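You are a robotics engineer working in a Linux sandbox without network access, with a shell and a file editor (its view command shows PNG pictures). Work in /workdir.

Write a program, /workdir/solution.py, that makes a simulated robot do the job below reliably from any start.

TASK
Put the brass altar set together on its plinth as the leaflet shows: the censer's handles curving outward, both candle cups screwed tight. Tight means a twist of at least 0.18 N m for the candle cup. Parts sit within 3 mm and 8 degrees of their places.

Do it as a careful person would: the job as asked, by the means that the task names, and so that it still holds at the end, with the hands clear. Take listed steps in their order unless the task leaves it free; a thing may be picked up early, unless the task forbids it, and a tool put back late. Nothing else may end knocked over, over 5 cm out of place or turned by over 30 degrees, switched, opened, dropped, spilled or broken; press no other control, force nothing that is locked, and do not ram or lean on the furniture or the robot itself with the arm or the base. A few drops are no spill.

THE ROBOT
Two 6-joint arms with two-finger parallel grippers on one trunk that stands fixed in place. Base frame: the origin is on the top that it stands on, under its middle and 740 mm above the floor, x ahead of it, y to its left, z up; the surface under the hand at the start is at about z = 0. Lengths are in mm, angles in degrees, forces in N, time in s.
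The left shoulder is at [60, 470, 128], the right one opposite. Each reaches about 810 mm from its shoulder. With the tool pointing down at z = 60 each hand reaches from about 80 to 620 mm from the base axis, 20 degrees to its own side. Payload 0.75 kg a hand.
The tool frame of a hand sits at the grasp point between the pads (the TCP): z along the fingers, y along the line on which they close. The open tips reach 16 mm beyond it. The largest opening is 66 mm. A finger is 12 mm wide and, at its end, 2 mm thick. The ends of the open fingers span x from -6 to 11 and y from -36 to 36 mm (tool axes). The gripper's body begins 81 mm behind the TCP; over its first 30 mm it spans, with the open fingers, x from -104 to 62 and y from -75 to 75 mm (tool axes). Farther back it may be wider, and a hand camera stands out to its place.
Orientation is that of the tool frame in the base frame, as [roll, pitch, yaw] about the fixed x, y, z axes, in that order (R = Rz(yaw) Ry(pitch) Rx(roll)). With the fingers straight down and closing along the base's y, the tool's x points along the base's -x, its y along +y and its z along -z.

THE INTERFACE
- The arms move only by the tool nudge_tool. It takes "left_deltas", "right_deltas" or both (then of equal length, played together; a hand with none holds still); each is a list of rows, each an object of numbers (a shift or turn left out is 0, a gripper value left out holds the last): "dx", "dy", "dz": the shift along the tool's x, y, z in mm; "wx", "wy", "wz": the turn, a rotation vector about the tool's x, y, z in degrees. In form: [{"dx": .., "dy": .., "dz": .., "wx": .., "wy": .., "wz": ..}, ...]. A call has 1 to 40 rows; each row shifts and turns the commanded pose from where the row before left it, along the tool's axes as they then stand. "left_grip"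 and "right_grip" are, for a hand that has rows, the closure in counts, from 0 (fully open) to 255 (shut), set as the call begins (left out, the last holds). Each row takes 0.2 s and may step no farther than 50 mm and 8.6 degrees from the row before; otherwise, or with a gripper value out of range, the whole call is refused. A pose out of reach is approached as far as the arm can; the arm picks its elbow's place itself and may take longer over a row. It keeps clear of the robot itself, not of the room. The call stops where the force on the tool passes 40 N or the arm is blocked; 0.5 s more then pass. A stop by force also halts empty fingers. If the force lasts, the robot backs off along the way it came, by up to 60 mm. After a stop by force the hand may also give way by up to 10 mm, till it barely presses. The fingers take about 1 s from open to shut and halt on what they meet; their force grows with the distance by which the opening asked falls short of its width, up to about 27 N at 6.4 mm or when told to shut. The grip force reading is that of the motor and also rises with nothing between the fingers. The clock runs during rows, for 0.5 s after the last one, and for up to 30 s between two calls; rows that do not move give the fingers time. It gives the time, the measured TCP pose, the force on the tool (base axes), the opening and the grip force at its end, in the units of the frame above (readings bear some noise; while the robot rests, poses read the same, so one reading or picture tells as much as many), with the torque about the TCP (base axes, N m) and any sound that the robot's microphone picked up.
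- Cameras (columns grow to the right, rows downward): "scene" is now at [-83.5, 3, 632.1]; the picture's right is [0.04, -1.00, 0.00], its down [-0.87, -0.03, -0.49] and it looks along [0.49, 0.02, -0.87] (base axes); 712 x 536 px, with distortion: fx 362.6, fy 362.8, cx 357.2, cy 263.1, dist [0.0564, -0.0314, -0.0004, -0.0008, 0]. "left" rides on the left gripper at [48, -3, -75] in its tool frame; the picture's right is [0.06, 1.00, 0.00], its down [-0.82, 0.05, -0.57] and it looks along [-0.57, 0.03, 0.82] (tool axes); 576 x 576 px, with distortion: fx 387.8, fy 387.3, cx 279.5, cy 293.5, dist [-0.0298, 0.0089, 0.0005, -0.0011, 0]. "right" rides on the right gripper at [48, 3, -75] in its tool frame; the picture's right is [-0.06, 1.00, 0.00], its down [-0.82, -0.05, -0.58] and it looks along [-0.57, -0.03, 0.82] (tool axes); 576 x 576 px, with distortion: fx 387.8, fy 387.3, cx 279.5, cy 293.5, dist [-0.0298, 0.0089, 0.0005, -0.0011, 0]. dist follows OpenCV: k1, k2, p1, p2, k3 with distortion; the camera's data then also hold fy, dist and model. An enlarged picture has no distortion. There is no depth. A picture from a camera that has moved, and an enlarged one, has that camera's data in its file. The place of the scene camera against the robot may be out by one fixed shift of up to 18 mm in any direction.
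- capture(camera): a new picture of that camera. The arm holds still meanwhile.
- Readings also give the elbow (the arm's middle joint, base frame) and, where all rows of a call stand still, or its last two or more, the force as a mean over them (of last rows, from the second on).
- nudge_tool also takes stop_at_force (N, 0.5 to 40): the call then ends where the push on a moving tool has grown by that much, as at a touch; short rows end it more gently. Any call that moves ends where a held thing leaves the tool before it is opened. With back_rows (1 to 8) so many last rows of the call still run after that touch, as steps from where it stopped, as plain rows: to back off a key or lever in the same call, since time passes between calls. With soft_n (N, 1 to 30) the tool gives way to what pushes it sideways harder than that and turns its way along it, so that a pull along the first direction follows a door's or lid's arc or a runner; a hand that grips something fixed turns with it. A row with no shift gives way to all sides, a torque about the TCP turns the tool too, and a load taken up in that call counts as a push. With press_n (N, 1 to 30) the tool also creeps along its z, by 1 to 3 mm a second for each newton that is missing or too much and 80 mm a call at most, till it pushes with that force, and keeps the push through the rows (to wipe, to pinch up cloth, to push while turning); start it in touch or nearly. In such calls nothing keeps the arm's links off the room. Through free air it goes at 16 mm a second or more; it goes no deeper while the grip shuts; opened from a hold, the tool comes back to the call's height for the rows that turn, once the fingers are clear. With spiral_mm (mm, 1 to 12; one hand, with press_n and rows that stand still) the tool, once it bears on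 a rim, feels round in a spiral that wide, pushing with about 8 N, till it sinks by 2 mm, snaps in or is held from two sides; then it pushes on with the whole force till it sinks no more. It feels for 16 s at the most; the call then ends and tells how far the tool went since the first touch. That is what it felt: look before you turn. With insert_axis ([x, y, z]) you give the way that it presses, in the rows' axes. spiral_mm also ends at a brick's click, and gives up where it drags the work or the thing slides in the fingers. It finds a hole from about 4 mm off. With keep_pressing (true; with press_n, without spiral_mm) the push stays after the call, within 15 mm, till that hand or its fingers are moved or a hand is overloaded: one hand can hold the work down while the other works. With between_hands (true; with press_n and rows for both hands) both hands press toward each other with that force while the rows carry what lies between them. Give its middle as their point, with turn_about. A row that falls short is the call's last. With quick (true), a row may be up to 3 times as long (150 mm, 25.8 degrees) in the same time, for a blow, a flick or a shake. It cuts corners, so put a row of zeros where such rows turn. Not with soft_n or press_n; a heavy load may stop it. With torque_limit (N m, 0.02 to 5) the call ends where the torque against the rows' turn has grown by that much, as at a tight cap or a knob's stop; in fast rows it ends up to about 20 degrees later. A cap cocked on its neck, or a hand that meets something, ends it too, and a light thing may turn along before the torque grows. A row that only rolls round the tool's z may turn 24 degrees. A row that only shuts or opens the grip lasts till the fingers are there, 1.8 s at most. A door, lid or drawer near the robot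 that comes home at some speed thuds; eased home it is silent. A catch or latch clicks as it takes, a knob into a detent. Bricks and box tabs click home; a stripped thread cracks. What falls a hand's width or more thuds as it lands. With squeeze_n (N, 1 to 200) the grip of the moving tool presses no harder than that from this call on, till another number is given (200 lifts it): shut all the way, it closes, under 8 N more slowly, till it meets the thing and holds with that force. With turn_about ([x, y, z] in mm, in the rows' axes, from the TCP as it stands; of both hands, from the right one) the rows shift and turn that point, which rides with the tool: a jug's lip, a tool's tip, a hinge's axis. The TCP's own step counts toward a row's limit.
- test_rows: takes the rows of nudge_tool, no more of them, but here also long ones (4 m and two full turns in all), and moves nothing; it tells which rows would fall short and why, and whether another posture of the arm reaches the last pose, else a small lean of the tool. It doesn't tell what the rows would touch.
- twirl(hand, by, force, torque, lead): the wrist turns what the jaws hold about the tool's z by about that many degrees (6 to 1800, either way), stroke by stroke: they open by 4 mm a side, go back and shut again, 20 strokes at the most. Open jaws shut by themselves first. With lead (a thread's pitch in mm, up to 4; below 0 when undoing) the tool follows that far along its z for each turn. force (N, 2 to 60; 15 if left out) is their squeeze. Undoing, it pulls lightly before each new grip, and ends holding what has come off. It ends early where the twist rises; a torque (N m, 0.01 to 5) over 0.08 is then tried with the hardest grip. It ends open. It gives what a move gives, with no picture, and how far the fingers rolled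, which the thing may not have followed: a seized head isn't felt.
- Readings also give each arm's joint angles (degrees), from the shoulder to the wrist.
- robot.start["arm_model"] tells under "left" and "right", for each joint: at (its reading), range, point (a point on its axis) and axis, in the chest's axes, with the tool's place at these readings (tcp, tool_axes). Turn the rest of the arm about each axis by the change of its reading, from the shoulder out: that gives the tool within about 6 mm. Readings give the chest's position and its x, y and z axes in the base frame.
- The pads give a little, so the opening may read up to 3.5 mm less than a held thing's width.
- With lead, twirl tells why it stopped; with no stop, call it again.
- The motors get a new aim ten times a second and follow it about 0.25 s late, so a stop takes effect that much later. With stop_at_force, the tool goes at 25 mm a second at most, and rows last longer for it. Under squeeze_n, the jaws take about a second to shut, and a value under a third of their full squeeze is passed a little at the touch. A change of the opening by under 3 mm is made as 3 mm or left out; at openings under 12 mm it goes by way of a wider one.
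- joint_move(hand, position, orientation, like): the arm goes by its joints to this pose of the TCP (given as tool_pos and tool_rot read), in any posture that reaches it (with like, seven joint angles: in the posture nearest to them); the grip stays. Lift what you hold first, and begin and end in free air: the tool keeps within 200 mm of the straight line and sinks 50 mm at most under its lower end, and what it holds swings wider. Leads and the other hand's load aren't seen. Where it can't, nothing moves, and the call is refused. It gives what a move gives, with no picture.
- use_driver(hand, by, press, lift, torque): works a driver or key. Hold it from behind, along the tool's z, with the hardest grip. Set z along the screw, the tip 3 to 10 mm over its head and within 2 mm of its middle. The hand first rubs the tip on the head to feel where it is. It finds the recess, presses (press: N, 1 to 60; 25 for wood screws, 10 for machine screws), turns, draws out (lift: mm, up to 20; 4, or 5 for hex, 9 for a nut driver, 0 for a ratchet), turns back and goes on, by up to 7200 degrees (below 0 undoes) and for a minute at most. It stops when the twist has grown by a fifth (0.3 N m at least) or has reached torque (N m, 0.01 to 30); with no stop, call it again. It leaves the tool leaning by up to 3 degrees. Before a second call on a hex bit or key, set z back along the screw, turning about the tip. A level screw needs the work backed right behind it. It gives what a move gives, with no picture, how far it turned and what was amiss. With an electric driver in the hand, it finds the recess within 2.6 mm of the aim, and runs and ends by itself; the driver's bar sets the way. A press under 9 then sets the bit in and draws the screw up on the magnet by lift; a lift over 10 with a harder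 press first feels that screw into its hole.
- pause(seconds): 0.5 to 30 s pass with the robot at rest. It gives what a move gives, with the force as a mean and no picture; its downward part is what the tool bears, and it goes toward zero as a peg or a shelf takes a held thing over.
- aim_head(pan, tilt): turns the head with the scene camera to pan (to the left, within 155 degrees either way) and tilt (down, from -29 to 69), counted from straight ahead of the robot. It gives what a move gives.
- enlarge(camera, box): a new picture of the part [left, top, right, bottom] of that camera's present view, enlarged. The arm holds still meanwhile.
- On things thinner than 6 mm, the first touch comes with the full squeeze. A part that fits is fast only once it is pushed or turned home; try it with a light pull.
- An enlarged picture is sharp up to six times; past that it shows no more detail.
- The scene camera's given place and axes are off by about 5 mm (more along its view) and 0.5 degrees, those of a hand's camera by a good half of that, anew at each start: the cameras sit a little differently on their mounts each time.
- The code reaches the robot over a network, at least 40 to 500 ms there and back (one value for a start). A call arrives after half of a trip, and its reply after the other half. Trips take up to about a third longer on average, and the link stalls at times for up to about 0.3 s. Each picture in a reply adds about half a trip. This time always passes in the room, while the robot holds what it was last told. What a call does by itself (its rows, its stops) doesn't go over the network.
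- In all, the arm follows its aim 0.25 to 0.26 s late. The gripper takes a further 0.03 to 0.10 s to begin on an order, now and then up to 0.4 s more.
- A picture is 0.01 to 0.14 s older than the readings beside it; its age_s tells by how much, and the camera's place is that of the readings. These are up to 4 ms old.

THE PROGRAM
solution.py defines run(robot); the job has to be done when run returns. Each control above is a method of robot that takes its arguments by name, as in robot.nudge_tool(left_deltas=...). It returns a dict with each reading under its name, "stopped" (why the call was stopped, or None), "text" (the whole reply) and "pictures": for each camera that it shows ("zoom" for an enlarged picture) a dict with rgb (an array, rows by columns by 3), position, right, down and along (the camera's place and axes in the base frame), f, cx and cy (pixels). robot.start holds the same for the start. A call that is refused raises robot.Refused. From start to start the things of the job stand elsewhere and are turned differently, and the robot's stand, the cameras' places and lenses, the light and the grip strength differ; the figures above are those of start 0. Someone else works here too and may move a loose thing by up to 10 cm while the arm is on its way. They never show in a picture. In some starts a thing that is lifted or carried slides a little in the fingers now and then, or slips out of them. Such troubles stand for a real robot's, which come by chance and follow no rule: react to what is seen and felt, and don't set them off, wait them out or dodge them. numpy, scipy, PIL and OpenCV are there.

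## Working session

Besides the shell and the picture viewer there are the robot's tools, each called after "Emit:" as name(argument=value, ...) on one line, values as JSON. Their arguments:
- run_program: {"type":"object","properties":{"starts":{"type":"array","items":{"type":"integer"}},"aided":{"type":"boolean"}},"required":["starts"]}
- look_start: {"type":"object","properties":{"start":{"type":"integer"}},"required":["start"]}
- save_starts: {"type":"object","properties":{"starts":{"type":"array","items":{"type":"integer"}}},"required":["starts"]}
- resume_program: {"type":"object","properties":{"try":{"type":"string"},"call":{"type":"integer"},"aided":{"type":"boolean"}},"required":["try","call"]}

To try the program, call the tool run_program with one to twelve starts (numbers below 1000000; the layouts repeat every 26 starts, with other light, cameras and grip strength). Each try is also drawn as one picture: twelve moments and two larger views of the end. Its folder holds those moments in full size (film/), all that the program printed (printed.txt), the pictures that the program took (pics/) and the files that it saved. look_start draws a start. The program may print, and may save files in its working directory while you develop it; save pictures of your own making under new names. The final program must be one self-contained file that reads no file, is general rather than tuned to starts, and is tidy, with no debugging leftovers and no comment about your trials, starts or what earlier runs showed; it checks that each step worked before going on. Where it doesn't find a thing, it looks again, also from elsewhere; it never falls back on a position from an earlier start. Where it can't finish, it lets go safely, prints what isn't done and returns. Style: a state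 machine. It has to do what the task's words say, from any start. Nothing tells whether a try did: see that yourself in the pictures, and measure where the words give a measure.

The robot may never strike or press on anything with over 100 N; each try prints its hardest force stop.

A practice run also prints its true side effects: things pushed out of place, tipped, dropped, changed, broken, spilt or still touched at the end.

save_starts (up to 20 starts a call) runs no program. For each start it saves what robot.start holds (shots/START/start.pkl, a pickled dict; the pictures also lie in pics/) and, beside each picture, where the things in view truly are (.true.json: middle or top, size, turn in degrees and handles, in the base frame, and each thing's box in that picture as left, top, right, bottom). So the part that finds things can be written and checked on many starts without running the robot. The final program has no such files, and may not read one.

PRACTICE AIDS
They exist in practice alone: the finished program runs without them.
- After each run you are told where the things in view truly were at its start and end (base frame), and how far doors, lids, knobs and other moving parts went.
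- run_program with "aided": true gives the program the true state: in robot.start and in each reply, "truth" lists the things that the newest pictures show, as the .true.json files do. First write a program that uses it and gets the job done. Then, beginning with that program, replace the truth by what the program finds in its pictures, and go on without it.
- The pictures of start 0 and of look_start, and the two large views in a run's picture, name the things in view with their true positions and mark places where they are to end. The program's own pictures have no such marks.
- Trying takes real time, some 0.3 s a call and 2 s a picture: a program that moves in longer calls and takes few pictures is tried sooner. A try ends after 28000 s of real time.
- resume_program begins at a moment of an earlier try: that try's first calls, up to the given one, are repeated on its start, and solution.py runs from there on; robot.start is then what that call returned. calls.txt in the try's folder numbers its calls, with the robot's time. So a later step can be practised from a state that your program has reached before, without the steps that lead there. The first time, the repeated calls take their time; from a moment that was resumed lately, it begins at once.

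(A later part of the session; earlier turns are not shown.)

```bash
cd /workdir; cat src/d_arm.py
```

```text
from c_vision import *


# ---------------------------------------------------------------- the arms

class Trouble(Exception):
    """A step did not go as planned."""


UPPER_ARM = np.array([59.55, 0.0, 300.0])
FOREARM, WRIST_TO_TOOL = 300.0, 199.8
JOINT_EASE = np.array([(-145, -72, 63, -105, 38, -135), (145, 42, 143, 105, 100, 135)], float)
JOINT_LIMITS = np.array([(-165, -92, 28, -165, 18, -165), (165, 64, 168, 165, 120, 165)], float)
JOINT_STOPS = JOINT_LIMITS + [[-9], [5.5]]
MOST_TRIM = np.array([0.3, 0.7, 1.0, 0.5, 0.6, 0.5])
TOUCH = 9.0
ARM_BASE = Mesh("black", lathe([(104, -128), (104, -118), (70, -54), (55, 30)], 16), spacing=8)
UPPER_LINK = Mesh("black", stack([(z, -35, x, -52, 52) for z, x in ((-30, 35), (240, 35), (270, 90), (335, 90))]),
                  spacing=15)
FORE_LINK = Mesh("black", loft([(70, 100, -30), (70, 90, 130), (60, 80, 330)]), spacing=15)

# How far things may be from where they are read: the joints, the shoulder's place and tilt, two lengths, the tool.
LINKAGE_SIGMA = [2.5] * 6 + [2.5] * 3 + [0.6] * 2 + [2.5] * 2 + [1.2] * 3
SLACK_SIGMA = [0.4] * 3 + [0.12] * 3
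MOUNT_SIGMA = [2.5, 2.5, 5.0] + [0.3] * 3


def link_poses(joints, lengths=(0.0, 0.0)):
    """The upper arm, the forearm and the tool, seen from the shoulder."""
    a, s, e, r, p, t = np.moveaxis(joints, -1, 0)
    upper = spin("z", a) @ spin("y", s)
    fore = upper @ shift(UPPER_ARM[0], 0, UPPER_ARM[2] + lengths[0]) @ spin("y", e)
    wrist = fore @ shift(z=FOREARM + lengths[1]) @ spin("z", r) @ spin("y", p) @ spin("z", t)
    return upper, fore, wrist @ shift(z=WRIST_TO_TOOL)


def joints_for(T):
    """The joint angles for tool poses seen from the shoulder; the arm is stretched where they are out of reach."""
    wrist = T[..., :3, 3] - WRIST_TO_TOOL * T[..., :3, 2]
    upper, offset = np.linalg.norm(UPPER_ARM), np.arctan2(UPPER_ARM[0], UPPER_ARM[2])
    bend = np.arccos(np.clip((np.sum(wrist ** 2, axis=-1) - upper ** 2 - FOREARM ** 2) / (2 * upper * FOREARM), -1, 1))
    lean = np.arctan2(np.hypot(wrist[..., 0], wrist[..., 1]), wrist[..., 2])
    lean = lean - np.arctan2(FOREARM * np.sin(bend), upper + FOREARM * np.cos(bend))
    a, s, e = heading(wrist), np.degrees(lean - offset), np.degrees(bend + offset)
    M = inverse(spin("z", a) @ spin("y", s + e)) @ T
    p = np.degrees(np.arccos(np.clip(M[..., 2, 2], -1, 1)))
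    return np.stack([a, s, e, heading(M[..., :2, 2]), p, 180 - heading(M[..., 2, :2]) % 360], axis=-1)


def strain(joints):
    """A cost that grows towards the joints' limits and is infinite beyond them."""
    costs = ((joints - np.clip(joints, *JOINT_EASE)) / (20, 20, 25, 60, 20, 30)) ** 2
    within = np.all(joints == np.clip(joints, *JOINT_LIMITS), axis=-1)
    return np.where(within, np.sum(costs * np.maximum(costs, 1), axis=-1), np.inf)


class Linkage(Frame):
    """Where the tool is, given the joints' readings and the small errors of the arm."""

    size = len(LINKAGE_SIGMA)

    def __init__(self, shoulder):
        super().__init__(shoulder)
        self.shoulder, self.joints, self.errors = shoulder, np.zeros(6), np.zeros(self.size)

    def poses(self, joints, errors=None):
        errors = self.errors if errors is None else errors
        base = self.shoulder @ from_twist(np.r_[errors[6:11], 0])
        upper, fore, tool = link_poses(joints + errors[:6], errors[11:13])
        return base @ upper, base @ fore, base @ tool @ pose(p=errors[13:])

    def solve(self, T):
        """The readings at which the tool truly has the given poses."""
        base = self.shoulder @ from_twist(np.r_[self.errors[6:11], 0])
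        wanted = joints_for(inverse(base) @ T @ pose(p=-self.errors[13:]))
        longer = link_poses(wanted, self.errors[11:13])[2]
        return 2 * wanted - joints_for(longer) - self.errors[:6]

    def turn(self, joints):
        self.joints, self.T, self.known_levers = joints, self.poses(joints)[2], None

    def move(self, step):
        levers = self.known_levers
        self.errors = self.errors + step
        self.turn(self.joints)
        self.known_levers = levers

    def levers(self):
        if self.known_levers is None:
            moved = np.array([self.poses(self.joints, self.errors + step)[2] for step in np.eye(self.size) * 0.01])
            self.known_levers = to_twist(inverse(self.T) @ moved).T / 0.01
        return self.known_levers


class Arm:
    """One arm: its frames and bodies, and how it is moved despite the play of its joints."""

    def __init__(self, robot, side, belief):
        self.robot, self.side, self.belief = robot, side, belief
        self.shoulder = pose(p=np.add(robot.start["chest position"], robot.start["arm_model"][side]["point"][1]).round())
        self.linkage = Linkage(self.shoulder)
        self.tool = Frame(np.eye(4), self.linkage)
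        self.links = [Body(ARM_BASE, self.shoulder), Body(UPPER_LINK, np.eye(4)), Body(FORE_LINK, np.eye(4))]
        self.fingers = [Body(mesh, np.eye(4), self.tool) for mesh in FINGER_ENDS + FINGER_ROOTS]
        self.bodies = self.links + self.fingers + [Body(HAND, np.eye(4), self.tool)]
        mount = inverse(self.read_pose(robot.start)) @ camera_pose(robot.start["pictures"][side])
        self.camera = Camera(robot, side, mount, self.tool)
        for frame, sigma in ((self.linkage, LINKAGE_SIGMA), (self.tool, SLACK_SIGMA), (self.camera, MOUNT_SIGMA)):
            belief.reset(frame, sigma)
        self.take(robot.start)
        self.aim, self.aim_known = self.joints, False
        self.trim = np.zeros((2, 6))
        self.load, self.shut = None, False

    @property
    def joints(self):
        return self.linkage.joints

    @property
    def pose(self):
        return self.tool.world

    @property
    def pinching(self):
        return self.shut and self.opening > 2

    @property
    def twist(self):
        """The torque that resists a clockwise turn about the vertical, from its share in the wrist's last joint."""
        return np.dot(self.reply[self.side + "_torque"], self.pose[:3, 2]) / self.pose[2, 2]

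    def read_pose(self, reply):
        turn = Rotation.from_euler("xyz", reply[self.side + "_tool_rot"], degrees=True)
        return pose(turn.as_matrix(), reply[self.side + "_tool_pos"])

    def place_fingers(self, opening):
        for finger, sign in zip(self.fingers, (1, -1, 1, -1)):
            finger.T = shift(y=sign * opening / 2)

    def take(self, reply):
        self.reply, self.opening = reply, reply[self.side + "_opening"]
        self.place_fingers(self.opening)
        joints = joints_for(inverse(self.shoulder) @ self.read_pose(reply))
        self.belief.fade(self.tool, np.exp(-np.linalg.norm(joints - self.joints) / 60), SLACK_SIGMA)
        self.linkage.turn(joints)
        self.links[1].T, self.links[2].T, _ = self.linkage.poses(joints)

    def solve(self, T):
        return self.linkage.solve(T @ inverse(self.tool.T))

    def call(self, control, **arguments):
        """Runs one of the robot's controls; a stop or a refusal is trouble."""
        try:
            self.take(getattr(self.robot, control)(**arguments))
        except self.robot.Refused as refusal:
            raise Trouble(f"{control} was refused: {refusal}")
        if self.reply["stopped"] or "out of reach" in self.reply["text"]:
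            self.aim_known = False
        if self.reply["stopped"]:
            raise Trouble(f"the {self.side} arm was stopped: {self.reply['stopped']}")

    def play_band(self, joints):
        """How far the aim leads each joint while it turns backwards, and while it turns forwards."""
        reach = (spin("y", joints[1])[0, :3] @ UPPER_ARM + FOREARM * np.sin(np.radians(joints[1] + joints[2]))) / 400
        return self.trim + [(-0.12, -0.1 - 2.1 * reach, -0.6, -0.17, -0.27, -0.17),
                            (0.14, 0.55 - 0.85 * reach, 0.3, 0.17, 0.2, 0.15)]

    def anchor(self):
        """Gives the arm an absolute aim where it stands, since rows only add to the last aim and so do their errors."""
        aim = self.aim
        if not self.aim_known:
            self.aim, aim = self.joints, self.joints + self.play_band(self.joints).mean(0)
        T = self.shoulder @ link_poses(aim)[2]
        with suppress(Trouble):
            self.call("joint_move", hand=self.side, position=T[:3, 3].tolist(), like=self.reply[self.side + "_joint angles"],
                      orientation=Rotation.from_matrix(T[:3, :3]).as_euler("xyz", degrees=True).tolist())
            self.aim, self.aim_known = aim, True

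    def follow(self, path, still=1):
        """Takes the joints through the given readings, one to a row, and tells which way each went last."""
        if not self.aim_known:
            self.anchor()
        aims, last, lead, ways = [self.aim], self.joints, self.aim - self.joints, np.zeros(6, int)
        for joints in path:
            moving = np.abs(joints - last) > 0.04
            ways, last = np.where(moving, np.sign(joints - last), ways), np.where(moving, joints, last)
            backwards, forwards = self.play_band(joints)
            aim = joints + np.select([ways > 0, ways < 0], [forwards, backwards], lead)
            distance, angle = gap(*link_poses(np.array([aims[-1], aim]))[2])
            aims += list(np.linspace(aims[-1], aim, 2 + int(max(distance / 42, angle / 7.5)))[1:])
        poses = link_poses(np.array(aims + aims[-1:] * still))[2]
        rows = [dict(zip(("dx", "dy", "dz", "wx", "wy", "wz"), row))
                for row in to_twist(inverse(poses[:-1]) @ poses[1:]).tolist()]
        for first in range(0, len(rows), 40):
            self.call("nudge_tool", **{self.side + "_deltas": rows[first:first + 40]})
            self.aim = aims[min(first + 40, len(aims) - 1)]
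        if gap(*link_poses(np.array([self.joints, last]))[2])[0] > 25:
            self.aim_known = False
            raise Trouble(f"the {self.side} arm has not followed its way")
        return ways

    def line(self, start, goal, pace):
        """Readings that take the tool straight from one pose to another, so many millimetres apart."""
        distance, angle = gap(start, goal)
        steps = 1 + int(max(distance, 4 * angle) / pace)
        return self.solve(np.array([blend(start, goal, f) for f in np.arange(1, steps + 1) / steps]))

    @staticmethod
    def sweep(corners, pace, ease=True):
        """Readings that lead through corners, the tool at most so many millimetres apart.

        With ease they go gently at both ends and where the arm is stretched, as friction then reads like a push."""
        dense = np.vstack([np.linspace(a, b, 12, endpoint=False) for a, b in zip(corners, corners[1:])] + [corners[-1]])
        poses = link_poses(dense)[2]
        distance, angle = gap(poses[:-1], poses[1:])
        steps = np.maximum.reduce([distance, 4.5 * angle, 4.5 * np.abs(np.diff(dense, axis=0)).max(1)])
        along = np.r_[0, np.cumsum(steps * np.interp(dense[1:, 2], (40, 65), (3 if ease else 1, 1)))]
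        ramp = np.cumsum(np.minimum(pace, (4 if ease else pace) * 1.7 ** np.arange(200.0).clip(0, 20)))
        half = np.r_[ramp[ramp < along[-1] / 2 - 2], along[-1] / 2]
        places = np.r_[half, along[-1] - half[-2::-1], along[-1]]
        return np.array([np.interp(places, along, column) for column in dense.T]).T

    def can_glide(self, start, goal):
        path = self.line(start, goal, 5)
        return np.all((path > JOINT_STOPS[0]) & (path < JOINT_STOPS[1]))

    def backed(self, T, distance):
        """The tool pose drawn back along the fingers, by the distance or as far as the joints allow."""
        poses = (T @ shift(z=-back) for back in np.arange(distance, 0, -8))
        return next((goal for goal in poses if self.can_glide(T, goal)), T)

    def glide(self, goal, pace=4.0, free=True):
        """Moves the tool straight to a pose; in free air, what it misses by improves the play bands."""
        if not self.can_glide(blend(self.pose, goal, 0.8), goal):
            raise Trouble(f"the {self.side} arm cannot go straight there")
        path = self.line(self.pose, goal, pace)
        ways = self.follow(path)
        if free and self.aim_known:
            self.trim += np.clip(path[-1] - self.joints, -1, 1) * np.where(ways == [[-1], [1]], 0.4, 0.15 * np.abs(ways))
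            self.trim = np.clip(self.trim, -MOST_TRIM, MOST_TRIM)

    def creep(self, goal):
        """Glides along the fingers to a pose, at last in small steps; tells whether it got there without touching down."""
        self.glide(goal @ shift(z=-8), 5)
        unloaded = self.reply[self.side + "_force"][2]
        for back in (6, 4, 2, 0):
            self.glide(goal @ shift(z=-back), free=False)
            if self.reply[self.side + "_force"][2] > max(unloaded, 3) + TOUCH:
                self.glide(shift(z=1) @ self.pose, free=False)
                return False
        return True

    def settle(self, goal, point=PINCH, tolerance=0.5, tries=6):
        """Glides until a point of the tool is close enough to where the goal has it, and tells how close."""
        for attempt in range(tries + 1):
            miss = apply(goal, point) - apply(self.pose, point)
            miss = np.linalg.norm(miss * (1, 1, 0.3))
            if attempt == tries or miss < tolerance * (1 + 0.15 * attempt) and gap(goal, self.pose)[1] < 1:
                return miss
            self.glide(goal)

    def grip(self, opening):
        counts, self.shut = int(np.clip(255 * (1 - opening / FULL_OPENING), 0, 255)), opening == 0
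        self.call("nudge_tool", **{self.side + "_deltas": [{"dx": 0.0}], self.side + "_grip": counts})
```

```bash
cd /workdir; cat src/e_world.py
```

```text
from d_arm import *


# ---------------------------------------------------------------- what is where

CAMERA_POLE = Body(Mesh("black", skin([lathe([(r, z)], 12)[0] + (x, 0, 0) for r, x, z in (
    (60, 0, 0), (60, 0, 20), (38, -9, 21), (38, -200, 450))]), spacing=15), np.eye(4))
PLINTH_TOP = 26.0
ON_THE_TABLE = (0.0, 0.0, 0.15, 0.25, 0.25, 0.0)
FALLEN = (0.0, 0.0, 1.5, 7.0, 7.0, 0.0)
PERCHED = (0.0, 0.0, 8.0, 10.0, 10.0, 0.0)
SHOVED_SIGMA = (35.0, 35.0, 0.0, 0.0, 0.0, 6.0)
MISFIT_SIGMA = (1.5, 1.5, 0.0, 0.0, 0.0, 1.0)
UNWATCHED_SIGMA = np.array([2.0, 2.0, 0.0, 0.0, 0.0, 3.0])
NUDGED_SIGMA = (0.4, 0.4, 0.0, 0.0, 0.0, 0.1)
SEATED_SIGMA = (0.4, 0.4, 2.0, 1.5, 1.5, 2.0)
RELEASED_SIGMA = np.array([1.0, 1.0, 2.0, 1.5, 1.5, 2.0])
RATTLE_SIGMA = (0.25, 0.25, 0.1, 0.2, 0.2, 0.4)
PICTURE_SIGMA = (0.1, 0.1, 0.1, 0.04, 0.04, 0.04)
Guess = namedtuple("Guess", "score kind pose")


class Thing(Body):
    """A thing that pictures have shown; quality tells how well it matched them."""

    def __init__(self, kind, T):
        super().__init__(kind.mesh, T)
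        self.kind, self.quality = kind, 0.0


def overlap(a, b):
    """Whether two bodies come close as seen from above."""
    if np.linalg.norm((a.middle - b.middle)[:2]) > a.mesh.radius + b.mesh.radius:
        return False
    first, second = (apply(body.world, body.mesh.cloud)[:, :2] for body in (a, b))
    return KDTree(second).query(first[::5])[0].min() < 3


def nearest_copy(kind, wanted, present):
    """The pose that looks like the wanted one and takes the least turn from the present one."""
    if kind.round:
        return pose(swing(present[:3, 2], wanted[:3, 2]) @ present[:3, :3], wanted[:3, 3])
    copies = wanted @ kind.copies
    return copies[np.argmin(gap(copies, present)[1])]


class World:
    """The arms, the things on the table, and the looking that keeps track of them."""

    def __init__(self, robot):
        self.robot, self.belief = robot, Belief()
        self.arms = [Arm(robot, side, self.belief) for side in ("left", "right")]
        stand = Frame(np.eye(4))
        self.head = Frame(np.eye(4), stand)
        self.eye = Camera(robot, "scene", np.eye(4), self.head)
        self.belief.reset(stand, (8, 8, 8, 0.05, 0.05, 0.05))
        self.belief.reset(self.eye, (4, 4, 6, 0.5, 0.5, 0.5))
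        self.things, self.seated = [], {}

    @property
    def bodies(self):
        return self.things + [body for arm in self.arms for body in arm.bodies] + [CAMERA_POLE]

    @property
    def plinth(self):
        return next(iter(self.all_of(PLINTH)), None)

    def all_of(self, kind):
        return [thing for thing in self.things if thing.kind is kind]

    def loose(self, kind=None):
        return [thing for thing in self.things if thing.parent is None and thing.kind in ([kind] if kind else PARTS)]

    def perched(self, thing):
        """Whether a part may be lying on something else."""
        others = [other for other in self.things if other is not thing and other.kind is not LEAFLET]
        return thing.kind in PARTS and any(overlap(thing, other) for other in others)

    def add(self, kind, T):
        thing = Thing(kind, T)
        steady = any(angle_between(T[2, :3], rest[2, :3]) < 5 for rest in kind.steady)
        sigma = PERCHED if self.perched(thing) else ON_THE_TABLE if steady else FALLEN
        self.things.append(thing)
        self.belief.reset(thing, np.add(sigma, (15, 15, 0, 0, 0, 6)), pose(p=thing.middle))
        return thing

    def forget(self, thing):
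        """Drops a thing, and all that it bears, from what is known."""
        for other in [other for other in self.things if thing in other.chain()]:
            self.things.remove(other)
            self.belief.forget(other)
        self.seated = {name: part for name, part in self.seated.items() if part in self.things}

    def attach(self, thing, parent, T, sigma, axes=None):
        """Puts a thing at a pose in the world, from where it moves with the parent."""
        thing.parent, thing.T = parent, inverse(parent.world) @ T if parent else T
        self.belief.reset(thing, sigma, axes)

    def bearer(self, name):
        return self.seated[PLACES[name].bearer] if PLACES[name].bearer else self.plinth

    def seat(self, name):
        return self.bearer(name).world @ PLACES[name].seat

    def open_places(self, kind):
        """The empty places for a kind of part whose bearers are there."""
        return [name for name, place in PLACES.items() if place.kind is kind and name not in self.seated
                and self.plinth and place.bearer in (None, *self.seated)]

    def offset(self, name, part):
        """The shift and the turn of a part from a seat."""
        return to_twist(inverse(nearest_copy(part.kind, self.seat(name), part.world)) @ part.world)

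    def sits(self, name, part):
        """Whether a part is down in a seat, with no corner of its underside left on the rim."""
        T, mesh = from_twist(self.offset(name, part)), part.mesh
        highest = apply(T, mesh.vertices[mesh.vertices[:, 2] < 0.1])[:, 2].max()
        aside = np.hypot(*(apply(T, mesh.middle) - mesh.middle)[:2])
        return -3 - THREAD * (part.kind is CUP) < highest < 3 and aside < 5 and gap(T, np.eye(4))[1] < 10

    def engaged(self, part):
        """How far a part has to rise to be free of the seat that it may be in."""
        offsets = {name: self.offset(name, part) for name in self.open_places(part.kind)}
        return max([0] + [PLACES[name].depth - offset[2] for name, offset in offsets.items() if np.hypot(*offset[:2]) < 12])

    def take_in(self, name, part):
        """From now on the part is taken to be in the seat, which holds it sideways."""
        T = nearest_copy(part.kind, self.seat(name), part.world) @ shift(z=self.offset(name, part)[2])
        self.attach(part, self.bearer(name), T, SEATED_SIGMA)
        self.seated[name] = part

    # ------------------------------------------------------------ pictures

    def overview(self):
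        picture = self.robot.capture(camera="scene")["pictures"]["scene"]
        self.head.T = camera_pose(picture)
        return View(picture, self.eye)

    def look(self, views, watched, reach=None):
        """Corrects the belief from the views; tells which bodies they bear out, and what share of their inner edges."""
        for view in views:
            view.frame = Frame(np.eye(4), view.frame)
            self.belief.reset(view.frame, PICTURE_SIGMA)
        saved, seen = self.belief.save(), {}
        sightings = [(view, body) for body in watched for view in views if view.shows(body)]
        while sightings:
            fit = Fit(self.belief, sightings, self.bodies, reach)
            outlines = {body: fit.agreement(body) for _, body in sightings}
            shares = {body: share for body, (share, count) in outlines.items() if count >= 10}
            worst = min(shares, key=shares.get, default=None)
            if worst is None or shares[worst] > 0.5:
                inner = {body: fit.agreement(body, outline=False) for body in outlines}
                seen = {body: share if count > 30 else 1.0 for body, (share, count) in inner.items()
                        if body in shares or share > 0.5 and count > 30}
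                break
            self.belief.restore(saved)
            sightings = [(view, body) for view, body in sightings if body is not worst]
        for view in views:
            self.belief.forget(view.frame)
        return seen

    def look_closely(self, views, part):
        """Looks at a loose part, and tells what share of its inner edges the views bear out.

        A dish has much the same outline either way up, so both ways are tried, with a leaning to the upright one."""
        self.belief.loosen(part, UNWATCHED_SIGMA * (2 if part.kind is DISH else 1), pose(p=part.middle))
        if part.kind is DISH:
            saved, merits, rests = self.belief.save(), [], [part.T, part.T @ DISH.fallen[0]]
            for rest in rests:
                part.T = rest
                merits.append(self.look(views, [part]).get(part, 0) + 0.18 * rest[2, 2])
                self.belief.restore(saved)
            part.T = rests[np.argmax(merits)]
        return self.look(views, [part]).get(part, 0)

    def look_at_set(self, views, parts):
        """Looks at the plinth, what is on it and some parts, which are sought more widely if they are not seen."""
        for thing in [self.plinth, *self.seated.values()]:
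            self.belief.loosen(thing, RATTLE_SIGMA if thing.parent else NUDGED_SIGMA)
        watched = dict.fromkeys([*parts, self.plinth, *self.seated.values()])
        seen = self.look(views, watched)
        missed = [part for part in parts if part not in seen]
        for part in missed:
            self.belief.loosen(part, RELEASED_SIGMA * 2.5)
        return self.look(views, watched) if missed else seen

    def locate_camera(self, arm):
        """Finds how a hand's camera sits on its mount from where it sees the dark fingers at two openings."""
        shifts = np.mgrid[-12:13:1.5, -12:13:1.5, -15:16:1.5].reshape(3, -1).T
        views, scores = {}, np.zeros(len(shifts))
        for opening in (20.4, FULL_OPENING):
            arm.grip(opening)
            view = views[opening] = arm.camera.view()
            for finger in arm.fingers[:2]:
                points, normals, outline = edge_samples(view, finger, arm.fingers)
                pixels = view.pixels(apply(inverse(arm.camera.world) @ finger.world, points[outline]) - shifts[:, None])
                inside, outside = (view.sample(pixels + side * normals[outline]).max(2) + 12 for side in (-5, 5))
                scores += np.tanh(np.log(outside / inside) / 0.3).sum(1)
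        arm.camera.move(np.r_[shifts[scores.argmax()], 0, 0, 0])
        for opening, view in views.items():
            arm.place_fingers(opening)
            self.look([view], arm.fingers[:2], 7)

    # ------------------------------------------------------------ finding things

    def survey(self, view):
        """Identifies what is new in a view."""
        if not self.all_of(LEAFLET):
            self.find_leaflet(view)
        for kind in (PLINTH, BLOCK):
            for blob in [] if self.all_of(kind) else self.evidence(view, kind.mesh.material).blobs(600)[:2]:
                if self.identify(view, blob, [kind]):
                    break
        tried = []
        for _ in range(30):
            blobs = [blob for blob in self.evidence(view, "brass").blobs(150)
                     if not any(np.abs(blob.mean(0) - pixel).max() < 2 for pixel in tried)]
            if not blobs or all(len(self.all_of(kind)) >= kind.count for kind in PARTS):
                break
            tried.append(blobs[0].mean(0))
            part = self.identify(view, blobs[0], PARTS)
            for name in self.open_places(part.kind) if part else []:
                if self.sits(name, part):
                    self.take_in(name, part)

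    def drop_vanished(self, view):
        """Forgets the things that a view no longer shows where they were, and tells which."""
        things = self.loose() + self.all_of(BLOCK) + list(self.seated.values())
        vanished = [thing for thing in things if self.support(view, thing) < (0.25 if thing.parent else 0.4)]
        for thing in vanished:
            self.forget(thing)
        return vanished

    def follow_plinth(self, view):
        """Makes sure of the plinth's place, in case it has been moved."""
        for sigma in (NUDGED_SIGMA, SHOVED_SIGMA):
            self.belief.loosen(self.plinth, sigma)
            if self.plinth in self.look([view], [self.plinth, *self.seated.values()]):
                return
        self.forget(self.plinth)

    def evidence(self, view, material, zoom=1.0):
        """What the view shows of a material, apart from the known bodies."""
        hiding = [body for body in self.bodies if body.mesh.material in (material, "black", "brass", "paper")]
        evidence = Evidence(view, material, hiding, min(1.0, zoom))
        if material != "brass":
            evidence.tone[Evidence(view, "brass", [], evidence.zoom).tone > 0.45] = 0
        return evidence

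    def support(self, view, thing):
        """How much of a thing's colour the view shows where the thing should be visible."""
        points = apply(thing.world, thing.mesh.sparse)
        pixels = view.project(points)
        pixels = pixels[view.holds(pixels)]
        index = view.cast(self.bodies, pixels)[0]
        columns, rows = np.round(pixels[index == self.bodies.index(thing)]).astype(int).T
        tones = cv2.dilate(view.tones[thing.mesh.material], np.ones((3, 3)))[rows, columns]
        tones = tones[(tones > 0) | (view.tones["grey"][rows, columns] < 0)]
        return tones.mean() if len(tones) > 0.3 * len(points) else 1.0

    def find_leaflet(self, view):
        """The leaflet stands facing the robot. It is as pale as the wall, so it is found by the edges of its lower part."""
        half, front = LEAFLET.mesh.high[:2]
        lower = np.linspace((-half, front - 3, 5), (half, front - 3, 5), 15)
        side = np.linspace((half, front - 3, 5), (half, front - 28, 44), 6)
        edges = np.vstack([lower, side, side * (-1, 1, 1)])
        inward = np.repeat([(0, -6, 9), (-9, 0, 0), (9, 0, 0)], (15, 6, 6), axis=0)
        x, y, yaw = np.mgrid[440:780:8, -200:340:8, 82:99:4].reshape(3, -1)
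        poses, tone = shift(x, y) @ spin("z", yaw), self.evidence(view, "paper").tone
        pixels = (view.project(points @ poses[:, :3, :3].transpose(0, 2, 1) + poses[:, None, :3, 3])
                  for points in (edges + inward, edges - inward))
        inside, outside = (cv2.remap(tone, places.astype(np.float32), None, cv2.INTER_LINEAR) for places in pixels)
        scores = np.mean(inside - outside, axis=1)
        if scores.max() > 0.5:
            view = copy.copy(view)
            view.frame = Frame(view.frame.world)
            Fit(self.belief, [(view, self.add(LEAFLET, poses[scores.argmax()]))], self.bodies, 7)

    def identify(self, view, blob, kinds):
        """Finds the kind and pose that best explain a patch of colour, and adds that thing."""
        points = view.on_level(blob, 20)
        extent = np.linalg.norm(points - points.mean(0), axis=1).max()
        close = view.camera.closeup(points.mean(0), extent + 50)
        missing = [kind for kind in kinds if kind in PARTS and len(self.all_of(kind)) < kind.count]
        guesses = self.guesses(close, view, blob, {kind: kind.steady for kind in kinds})
        guesses += self.guesses(close, view, blob, {kind: kind.fallen for kind in missing}, 0.03)
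        if all(guess.score < 0.75 for guess in guesses):
            guesses += self.guesses(close, view, blob, {kind: kind.tumbled for kind in missing}, 0.08)
        best = max(guesses, key=lambda guess: guess.score, default=None)
        if best is None or best.score < 0.55:
            return None
        thing, _ = self.add_fitted(close, best)
        thing.quality = best.score
        if len(self.all_of(best.kind)) > best.kind.count:
            self.forget(min(self.loose(best.kind), key=lambda part: part.quality))
        return thing if thing in self.things else None

    def guesses(self, close, view, blob, rests, handicap=0.0):
        """The likeliest few ways in which things can lie to give that silhouette, given some rests for each kind."""
        points = view.on_level(blob, 20)
        scale = close.scale(points.mean(0))
        extent = np.linalg.norm(points - points.mean(0), axis=1).max()
        over_plinth = self.plinth and np.all(np.abs(
            apply(inverse(self.plinth.world), view.on_level(blob.mean(0), PLINTH_TOP + 10))) < PLINTH.mesh.high + 15)
        found = []
        for kind in rests:
            evidence = self.evidence(close, kind.mesh.material, min(1.0, 45 / extent) / scale)
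            for T in map(self.seat, self.open_places(kind)):
                found.append(Guess(evidence.match(kind.mesh, T, 3 * scale)[0], kind, T))
            for rest, floor in itertools.product(rests[kind], (0, PLINTH_TOP) if over_plinth else (0,)):
                rest = shift(z=floor) @ rest
                height = apply(rest, kind.mesh.middle)[2]
                x, y, _ = view.on_level(blob.mean(0), height)
                pixel, tried = close.project((x, y, height)), []
                for yaw in range(0, 360 // len(kind.copies) if abs(rest[2, 2]) > 0.99 else 360, 15 if kind.round else 10):
                    T = shift(x, y) @ spin("z", yaw) @ rest
                    score, offset = evidence.match(kind.mesh, T, (18 + 0.7 * abs(extent - kind.mesh.radius)) * scale)
                    tried.append(Guess(score, kind, pose(p=close.on_level(pixel + offset, height) - (x, y, height)) @ T))
                scores = np.array([guess.score for guess in tried])
                peaks = (scores >= np.roll(scores, 1)) & (scores >= np.roll(scores, -1))
                found += itertools.compress(tried, peaks)
        found.sort(key=lambda guess: -guess.score)
        return [guess._replace(score=self.rate(close, guess) - handicap) for guess in found[:4]
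                if guess.score > max(0.5, found[0].score - 0.35)]

    def add_fitted(self, view, guess):
        """Adds a guess, fits it roughly and then finely, and slides it along the line of sight until the table bears it."""
        thing = self.add(guess.kind, guess.pose)
        for reach in (max(7, (3 + 0.06 * thing.mesh.radius) * view.scale(thing.middle)), 7):
            fit = Fit(self.belief, [(view, thing)], self.bodies, reach)
            self.belief.loosen(thing, MISFIT_SIGMA, pose(p=thing.middle))
        lowest, sight = apply(thing.world, thing.mesh.vertices)[:, 2].min(), thing.middle - view.frame.world[:3, 3]
        if thing.kind in PARTS and (lowest < 0 or not self.perched(thing)):
            thing.T = pose(p=-sight * lowest / sight[2]) @ thing.T
        return thing, fit

    def rate(self, view, guess):
        """How well a guess fits a view, from 0 to 1; the belief stays as it was."""
        saved = self.belief.save()
        evidence = self.evidence(view, guess.kind.mesh.material, 1.5 / view.scale(guess.pose[:3, 3]))
        thing, fit = self.add_fitted(view, guess)
        colour = evidence.match(thing.mesh, thing.world, 0)[0]
        score = 0.3 * fit.agreement()[0] + 0.2 * fit.agreement(outline=False)[0] + 0.25 * colour
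        self.things.remove(thing)
        self.belief.restore(saved)
        return score
```

```bash
cd /workdir; cat src/f_planner.py
```

```text
from e_world import *


# ---------------------------------------------------------------- room to move

# The robot itself keeps a hand this far from its arm's base.
SHY_OF_BASE = 23.0
HAND_CORNERS = HAND.vertices
FINGER_CORNERS = np.vstack([mesh.vertices for mesh in (FINGER_ENDS[0], FINGER_ROOTS[0])])


def height_of_hand(poses, opening):
    """How high the fingers and the gripper's body are above the table at tool poses."""
    up, fingers = poses[..., 2, :], FINGER_CORNERS + (0, opening / 2, 0)
    return [(up[..., :3] @ corners.T).min(-1) + up[..., 3]
            for corners in (np.vstack([fingers, fingers * (1, -1, 1)]), HAND_CORNERS)]


def home_of(arm):
    """Where an idle hand waits: out of the way, with its camera on the middle of the table."""
    y = arm.shoulder[1, 3]
    return shift(300, y, 280) @ spin("z", -78 * np.sign(y)) @ spin("y", 168)


class Room:
    """Tells how much room an arm has among everything else."""

    def __init__(self, world, arm, ignoring=(), adding=()):
        self.arm = arm
        ignoring = [arm.load, *arm.bodies[1:], *ignoring]
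        points = np.vstack([apply(body.world, body.mesh.cloud) for body in (*world.bodies, *adding) if body not in ignoring])
        self.points = points[points[:, 2] > 1.5]
        self.tree = KDTree(self.points, balanced_tree=False)
        self.base = apply(arm.shoulder, ARM_BASE.sparse)

    def near(self, T, middle, radius):
        found = self.tree.query_ball_point(apply(T, middle), radius, return_sorted=False)
        return apply(inverse(T), self.points[found])

    def at(self, T, closed, opened):
        """The room, up to 30 mm, of the fingers between two openings and of the rest of the arm."""
        fingers, hand = height_of_hand(T, opened)
        fingers = min(fingers, finger_distances(self.near(T, (0, 0, -30), 100), closed, opened).min(initial=30))
        hand = min(hand, hand_distances(self.near(T, (-20, 0, -125), 135)).min(initial=30))
        hand = min(hand, hand_distances(apply(inverse(T), self.base)).min() - SHY_OF_BASE)
        forearm = apply(self.arm.linkage.poses(self.arm.solve(T))[1], np.linspace((0, 0, 0), (0, 0, FOREARM + 20), 9))
        return fingers, min(hand, self.tree.query(forearm, distance_upper_bound=90)[0].min() - 50)

    def in_transit(self, T):
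        """The least room of the fingers as they are, the arm and what it holds."""
        fingers, hand = self.at(T, self.arm.opening, self.arm.opening)
        room, load = min(fingers, hand - 5), self.arm.load
        if load:
            points = apply(T @ load.T, load.mesh.sparse)
            room = min(room, points[:, 2].min(), self.tree.query(points, distance_upper_bound=32)[0].min() - 2)
        return room

    def penalty(self, poses, width):
        """The cost of how near the hand comes to things at the poses, as it opens or closes on the width."""
        fingers, hand = np.min([self.at(T, width, opening_for(width)) for T in poses], axis=0)
        if fingers < 0.8 or hand < 0:
            return np.inf
        return max(0, 1.5 - fingers / 4) ** 2 + max(0, 2 - hand / 12) ** 2 + (hand < 7) * (27 - hand)

    def raised(self, T, height):
        """Readings for the pose lifted to a height, drawn in or pushed out as far as the arm needs."""
        T = shift(z=max(height - T[2, 3], 0)) @ T
        outward = unit((T[:3, 3] - self.arm.shoulder[:3, 3]) * (1, 1, 0))
        options = self.arm.solve(pose(p=np.outer([0, -20, 20, -40, 40, -70, -110], outward)) @ T)
        return options[np.argmin(np.maximum(strain(options), 1.5))]

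    def way(self, start, goal, margin):
        """The readings at the corners of the lowest clear way between two tool poses, or None."""
        ends = self.arm.solve(np.array([start, goal]))
        rooms = [self.in_transit(T) - 1.5 for T in (start, goal)]
        low, high = sorted((start[2, 3], goal[2, 3]))
        for height in [low, *(high + rise for rise in (0, 30, 60, 100, 150, 210))]:
            corners = [ends[0], *(self.raised(T, height) for T in (start, goal) if T[2, 3] < height - 1), ends[1]]
            if np.isinf(strain(np.array(corners[1:-1] or [JOINT_LIMITS.mean(0)]))).any():
                continue
            poses = self.arm.linkage.poses(self.arm.sweep(corners, 12, ease=False))[2]
            tapers = [room + margin * gap(poses, T)[0] / 90 for room, T in zip(rooms, (start, goal))]
            needed = np.minimum(margin, np.minimum(*tapers))
            order = np.argsort(np.arange(len(poses)) % 5, kind="stable")
            if all(self.in_transit(poses[k]) >= needed[k] for k in order):
                return corners
        return None


# ---------------------------------------------------------------- choosing grasps

TAKE, SEAT, SET_DOWN, OFFER, RECEIVE = "take", "seat", "set down", "offer", "receive"
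HOVER = 12.0
# A handle is light enough to be turned into line by pads that close on it askew.
SKEWS = [pose(p=PINCH - 2 * UP) @ from_twist((0, 0, 0, 13 * x, 0, 13 * z)) @ pose(p=-PINCH)
         for x, z in itertools.product((-1, 0, 1), repeat=2) if x or z]
Move = namedtuple("Move", "action arm subject part_pose tool_pose width")
Stroke = namedtuple("Stroke", "arm grasp first middle last")


def standoff(mesh, grasp):
    """How far the open hand stays back from a grasp so as to be clear of the part and see it."""
    return float(np.clip(FINGERTIP + 14 - apply(inverse(grasp), mesh.vertices)[:, 2].min(), 45, 95))


def free_spots(world, part, count=10):
    """Places on the table, between the arms, that leave room for a part and a hand."""
    bodies = [body for body in world.things + [CAMERA_POLE] if body is not part]
    tree = KDTree(np.vstack([apply(body.world, body.mesh.cloud)[:, :2] for body in bodies]))
    grid = np.mgrid[100:480:15, -330:331:15].reshape(2, -1).T.astype(float)
    room = tree.query(grid)[0] - np.linalg.norm(part.mesh.high[:2])
    merit = np.where(room > 28, np.minimum(room, 70) - np.abs(grid[:, 1]) / 8 - np.abs(grid[:, 0] - 230) / 10, -np.inf)
    spots = []
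    while len(spots) < count and np.isfinite(merit.max()):
        spots.append(grid[merit.argmax()])
        merit[np.linalg.norm(grid - spots[-1], axis=1) < 90] = -np.inf
    return np.reshape(spots, (-1, 2))


def way_to_let_go(world, arm):
    """A move that sets the held part down as it hangs, or None."""
    room, part, moves = Room(world, arm), arm.load, []
    for spot, yaw in itertools.product(free_spots(world, part), range(0, 360, 30)):
        T = spin("z", yaw) @ arm.pose
        fingers, hand = height_of_hand(T, opening_for(arm.opening))
        lowest = min(apply(T @ part.T, part.mesh.vertices)[:, 2].min(), fingers - 2, hand - 9)
        T = shift(*spot - apply(T @ part.T, part.mesh.middle)[:2], -lowest) @ T
        cost = strain(arm.solve(np.array([T, shift(z=25) @ T]))).max() + room.penalty([T], arm.opening)
        moves.append((cost, Move(SET_DOWN, arm, None, T @ part.T, T, arm.opening)))
    cost, move = min(moves, key=lambda pair: pair[0], default=(np.inf, None))
    return move if np.isfinite(cost) else None


def best_stroke(world, cup):
    """The arm, the grasp and the range of clockwise turns that do best for screwing a cup on, or None."""
    point, width = CUP.pinches[0].point, CUP.pinches[0].width
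    grasps = [pose(p=np.negative(point)) @ T for T in CUP.grasps.poses if T[2, 2] < -0.6 and T[1, 1] > 0]
    turns, best, best_merit = np.arange(720, 0, -10), None, 0
    for arm, other in itertools.permutations(world.arms):
        room = Room(world, arm, [cup] + other.bodies[1:])
        for grasp in grasps:
            tools = pose(p=apply(cup.world, point)) @ spin("z", turns[:36]) @ grasp
            rooms = (room.at(T, width, opening_for(width)) if cost < 1.3 else (0, 0)
                     for T, cost in zip(tools, strain(arm.solve(tools))))
            free = [fingers > 6 and hand > 14 for fingers, hand in rooms] * 2
            for clear, run in itertools.groupby(zip(free, turns), key=lambda pair: pair[0]):
                run = [turn for _, turn in run][:25]
                merit, middle = clear * (run[0] - run[-1]) * grasp[2, 2] ** 2, run[len(run) // 2]
                entry = arm.solve(tools[(720 - middle) // 10 % 36] @ shift(z=-45))
                if merit > best_merit and run[0] - run[-1] >= 30 and np.isfinite(strain(entry)):
                    best, best_merit = Stroke(arm, grasp, run[0], middle, run[-1]), merit
    return best


class Route:
    """The cheapest chain of moves that brings one of some parts to one of some places, or else to a free spot.

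    It is a shortest path in a graph whose nodes are holds and resting poses. An edge's cost is at first
    hopeful; the room that the hand has is only measured for the edges of the best chain so far."""

    GOAL, START = 0, 1

    def __init__(self, world, parts, places, shunned=(), foreseen=()):
        self.world, self.parts, self.kind, self.shunned, self.foreseen = world, parts, parts[0].kind, shunned, foreseen
        self.grasps, self.nodes, self.batches, self.rooms = self.kind.grasps, 2, [], {}
        holder = next((arm for arm in world.arms if arm.load is parts[0]), None)
        if holder:
            held = inverse(parts[0].T)
            like = self.nearest_grasp(held)
            self.grasps = Grasps(*(np.r_[known, [new]] for known, new in zip(self.grasps, (
                self.turn @ held, self.grasps.widths[like], 0))))
        every = np.arange(len(self.grasps.poses))
        self.holds = {arm: self.new_nodes(len(every)) for arm in world.arms}
        if holder:
            self.holds[holder][-1] = self.START
        for arm, holds in self.holds.items():
            for part in [] if holder else parts:
                self.link(TAKE, arm, part, part.world @ self.kind.copies[:, None], every, self.START, holds)
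            for name in places:
                self.link(SEAT, arm, name, world.seat(name) @ self.kind.copies[:, None], every, holds, self.GOAL)
        self.cost, self.moves = self.search()
        if self.cost > 4:
            self.link_regrasps(every, self.kind.steady, final=not places)
            if places:
                self.link_handovers(like if holder else None)
            if self.kind is HANDLE and not holder:
                self.link_skews(every)
            self.cost, self.moves = self.search()
        if self.cost > 12 and self.kind.fallen:
            self.link_regrasps(every, self.kind.fallen, final=False)
            self.cost, self.moves = self.search()

    def nearest_grasp(self, held):
        """The listed grasp most like the one that the hand has; the part's symmetry may turn it."""
        distance, angle = gap(self.kind.copies[:, None] @ held, self.grasps.poses)
        turn, like = np.unravel_index(np.argmin(distance + angle), angle.shape)
        self.turn = self.kind.copies[turn]
        return like

    def new_nodes(self, count):
        self.nodes += count
        return np.arange(self.nodes - count, self.nodes)

    def link(self, action, arm, subject, part_poses, grasps, sources, targets, extra=0.0):
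        """Adds an edge for each pose of the part and grasp that the arm can reach; tells which those are."""
        tools = part_poses @ self.grasps.poses[grasps]
        shape = tools.shape[:-2]
        chosen = tools[..., 2, 2] < (0.35 if action in (OFFER, RECEIVE) else -0.3)
        if action in (TAKE, RECEIVE):
            chosen &= grasps < len(self.kind.grasps.poses)
        tools, part_poses = tools[chosen], np.broadcast_to(part_poses, shape + (4, 4))[chosen]
        grasps, sources, targets, extra = (np.broadcast_to(v, shape)[chosen] for v in (grasps, sources, targets, extra))
        rise = PLACES[subject].depth + HOVER if action == SEAT else 25
        costs = np.max([strain(arm.solve(T)) for T in (tools, tools @ shift(z=-50), shift(z=rise) @ tools)], axis=0)
        lean = angle_between(tools[:, :3, 2], -UP)
        costs = costs + 0.3 + extra + (lean / (120 if action in (OFFER, RECEIVE) else 45)) ** 2
        costs += (action in (TAKE, RECEIVE)) * self.grasps.costs[grasps]
        fingers, hand = height_of_hand(tools, opening_for(self.grasps.widths.max()))
        costs[(fingers < -5) | (hand < 7)] = np.inf
        for shunned in self.shunned:
            if shunned.action == action and shunned.arm is arm:
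                distance, angle = gap(tools, shunned.tool_pose)
                costs += 2.0 * ((distance < 25) & (angle < 25))
        kept = np.isfinite(costs)
        self.batches.append(dict(action=action, arm=arm, subject=subject, part_poses=part_poses[kept],
                                 grasps=grasps[kept], sources=sources[kept], targets=targets[kept],
                                 costs=costs[kept], judged=set()))
        chosen[chosen] = kept
        return chosen

    def link_skews(self, every):
        """Edges that take a part a little askew; their pose of the part is the one that it gets in the hand."""
        poses = self.grasps.poses
        for (arm, holds), part, skew in itertools.product(self.holds.items(), self.parts, SKEWS):
            tools = part.world @ poses @ skew
            lift = np.clip(1.3 - height_of_hand(tools, opening_for(self.grasps.widths.max()))[0], 0, 2)
            self.link(TAKE, arm, part, shift(z=lift) @ tools @ inverse(poses), every, self.START, holds, 1.5 + lift / 2)

    def link_regrasps(self, every, rests, final):
        """Edges that set the part down on the table and, unless that is final, take it again."""
        rests = np.array([spin("z", yaw) @ rest for rest in rests
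                          for yaw in range(0, 360 // len(self.kind.copies) if abs(rest[2, 2]) > 0.99 else 360, 30)])
        spots = free_spots(self.world, self.parts[0])
        poses = (shift(spots[:, :1], spots[:, 1:]) @ rests).reshape(-1, 1, 1, 4, 4) @ self.kind.copies[:, None]
        level = np.abs((poses @ self.grasps.poses)[..., 2, 1]) < 0.2
        station, turn, grasps = np.nonzero(level)
        nodes, poses = self.new_nodes(len(poses))[station], poses[station, turn, 0]
        for arm, holds in self.holds.items():
            self.link(SET_DOWN, arm, None, poses, grasps, holds[grasps], self.GOAL if final else nodes, 2.0)
            self.link(TAKE, arm, None, poses, grasps, nodes, holds[grasps])

    def link_handovers(self, like):
        """Edges that pass the part from hand to hand."""
        if self.kind.handovers is None:
            return
        gives, takes, turns, costs = self.kind.handovers
        if like is not None:
            pairs = np.r_[np.arange(len(gives)), np.flatnonzero(gives == like)]
            gives = np.r_[gives, np.full(len(pairs) - len(gives), len(self.grasps.poses) - 1)]
            takes, turns, costs = takes[pairs], turns[pairs], costs[pairs]
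        poses = np.array([pose(p=point) @ spin("z", yaw) @ spin("x", tilt) @ spin("y", nod)
                          for point in ((190, 0, 170), (200, 0, 240)) for yaw in range(0, 360, 30)
                          for tilt in (-60, -30, 0, 30, 60) for nod in (-45, 0, 45)])
        offers, pair_offer = np.unique(gives, return_inverse=True)
        for giver, taker in itertools.permutations(self.world.arms):
            nodes = self.new_nodes(len(poses) * len(offers)).reshape(len(poses), -1)
            possible = self.link(OFFER, giver, None, poses[:, None], offers, self.holds[giver][offers], nodes, 2.5)
            station, pair = np.nonzero(possible[:, pair_offer])
            self.link(RECEIVE, taker, None, poses[station] @ turns[pair], takes[pair],
                      nodes[station, pair_offer[pair]], self.holds[taker][takes[pair]], costs[pair])

    def move(self, batch, k):
        T, grasp = batch["part_poses"][k], batch["grasps"][k]
        return Move(batch["action"], batch["arm"], batch["subject"], T, T @ self.grasps.poses[grasp],
                    self.grasps.widths[grasp])

    def penalty(self, move):
        """What the nearness of other things adds to a move's cost."""
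        moved = move.subject if move.action == TAKE and move.subject else self.parts[0] if len(self.parts) == 1 else None
        if (move.arm, moved) not in self.rooms:
            others = [body for arm in self.world.arms if arm is not move.arm for body in arm.bodies[1:]]
            self.rooms[move.arm, moved] = Room(self.world, move.arm, [moved] + others, self.foreseen)
        poses = [move.tool_pose @ shift(z=-back) for back in (0, 20, 45)]
        if move.action == SEAT:
            poses.append(shift(z=PLACES[move.subject].depth / 2 + HOVER) @ move.tool_pose)
        return self.rooms[move.arm, moved].penalty(poses, move.width)

    def search(self):
        """The cost and the moves of the best chain whose edges have all been judged."""
        if not self.batches:
            return np.inf, []
        sources, targets, costs = (np.concatenate([b[key] for b in self.batches]) for key in ("sources", "targets", "costs"))
        firsts = np.cumsum([0] + [len(batch["costs"]) for batch in self.batches])
        order = np.argsort(sources, kind="stable")
        nodes, starts = np.unique(sources[order], return_index=True)
        leaving = dict(zip(nodes, np.split(order, starts[1:])))
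        for _ in range(1500 if len(order) else 0):
            to_go = np.full(self.nodes, np.inf)
            to_go[self.GOAL] = 0
            ranked_costs, ranked_targets = costs[order], targets[order]
            for _ in range(8):
                to_go[nodes] = np.minimum.reduceat(ranked_costs + to_go[ranked_targets], starts)
            if np.isinf(to_go[self.START]):
                break
            chain, node = [], self.START
            while node != self.GOAL:
                edge = leaving[node][np.argmin(costs[leaving[node]] + to_go[targets[leaving[node]]])]
                number = np.searchsorted(firsts, edge, side="right") - 1
                chain.append((edge, self.batches[number], edge - firsts[number]))
                node = targets[edge]
            hopeful = [(edge, batch, k) for edge, batch, k in chain if k not in batch["judged"]]
            for edge, batch, k in hopeful:
                batch["judged"].add(k)
                costs[edge] = batch["costs"][k] = costs[edge] + self.penalty(self.move(batch, k))
            if sum(costs[edge] for edge, _, _ in chain) < to_go[self.START] + 0.15:
                return to_go[self.START], [self.move(batch, k) for _, batch, k in chain]
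        return np.inf, []


def rescue(world):
    """The moves that bring to a free spot a part which the growing set would hem in, if there is one."""
    seats = {None: world.plinth.world}
    for name, place in PLACES.items():
        seats[name] = seats[place.bearer] @ place.seat
    for part in world.loose():
        if np.all(np.abs(apply(inverse(world.plinth.world), part.middle)) < PLINTH.mesh.high + 110):
            foreseen = [Body(place.kind.mesh, seats[name]) for name, place in PLACES.items()
                        if PARTS.index(place.kind) <= PARTS.index(part.kind)]
            now, later = Route(world, [part], []), Route(world, [part], [], foreseen=foreseen)
            if later.cost > max(now.cost + 1.5, 6):
                return now.moves
    return []
```

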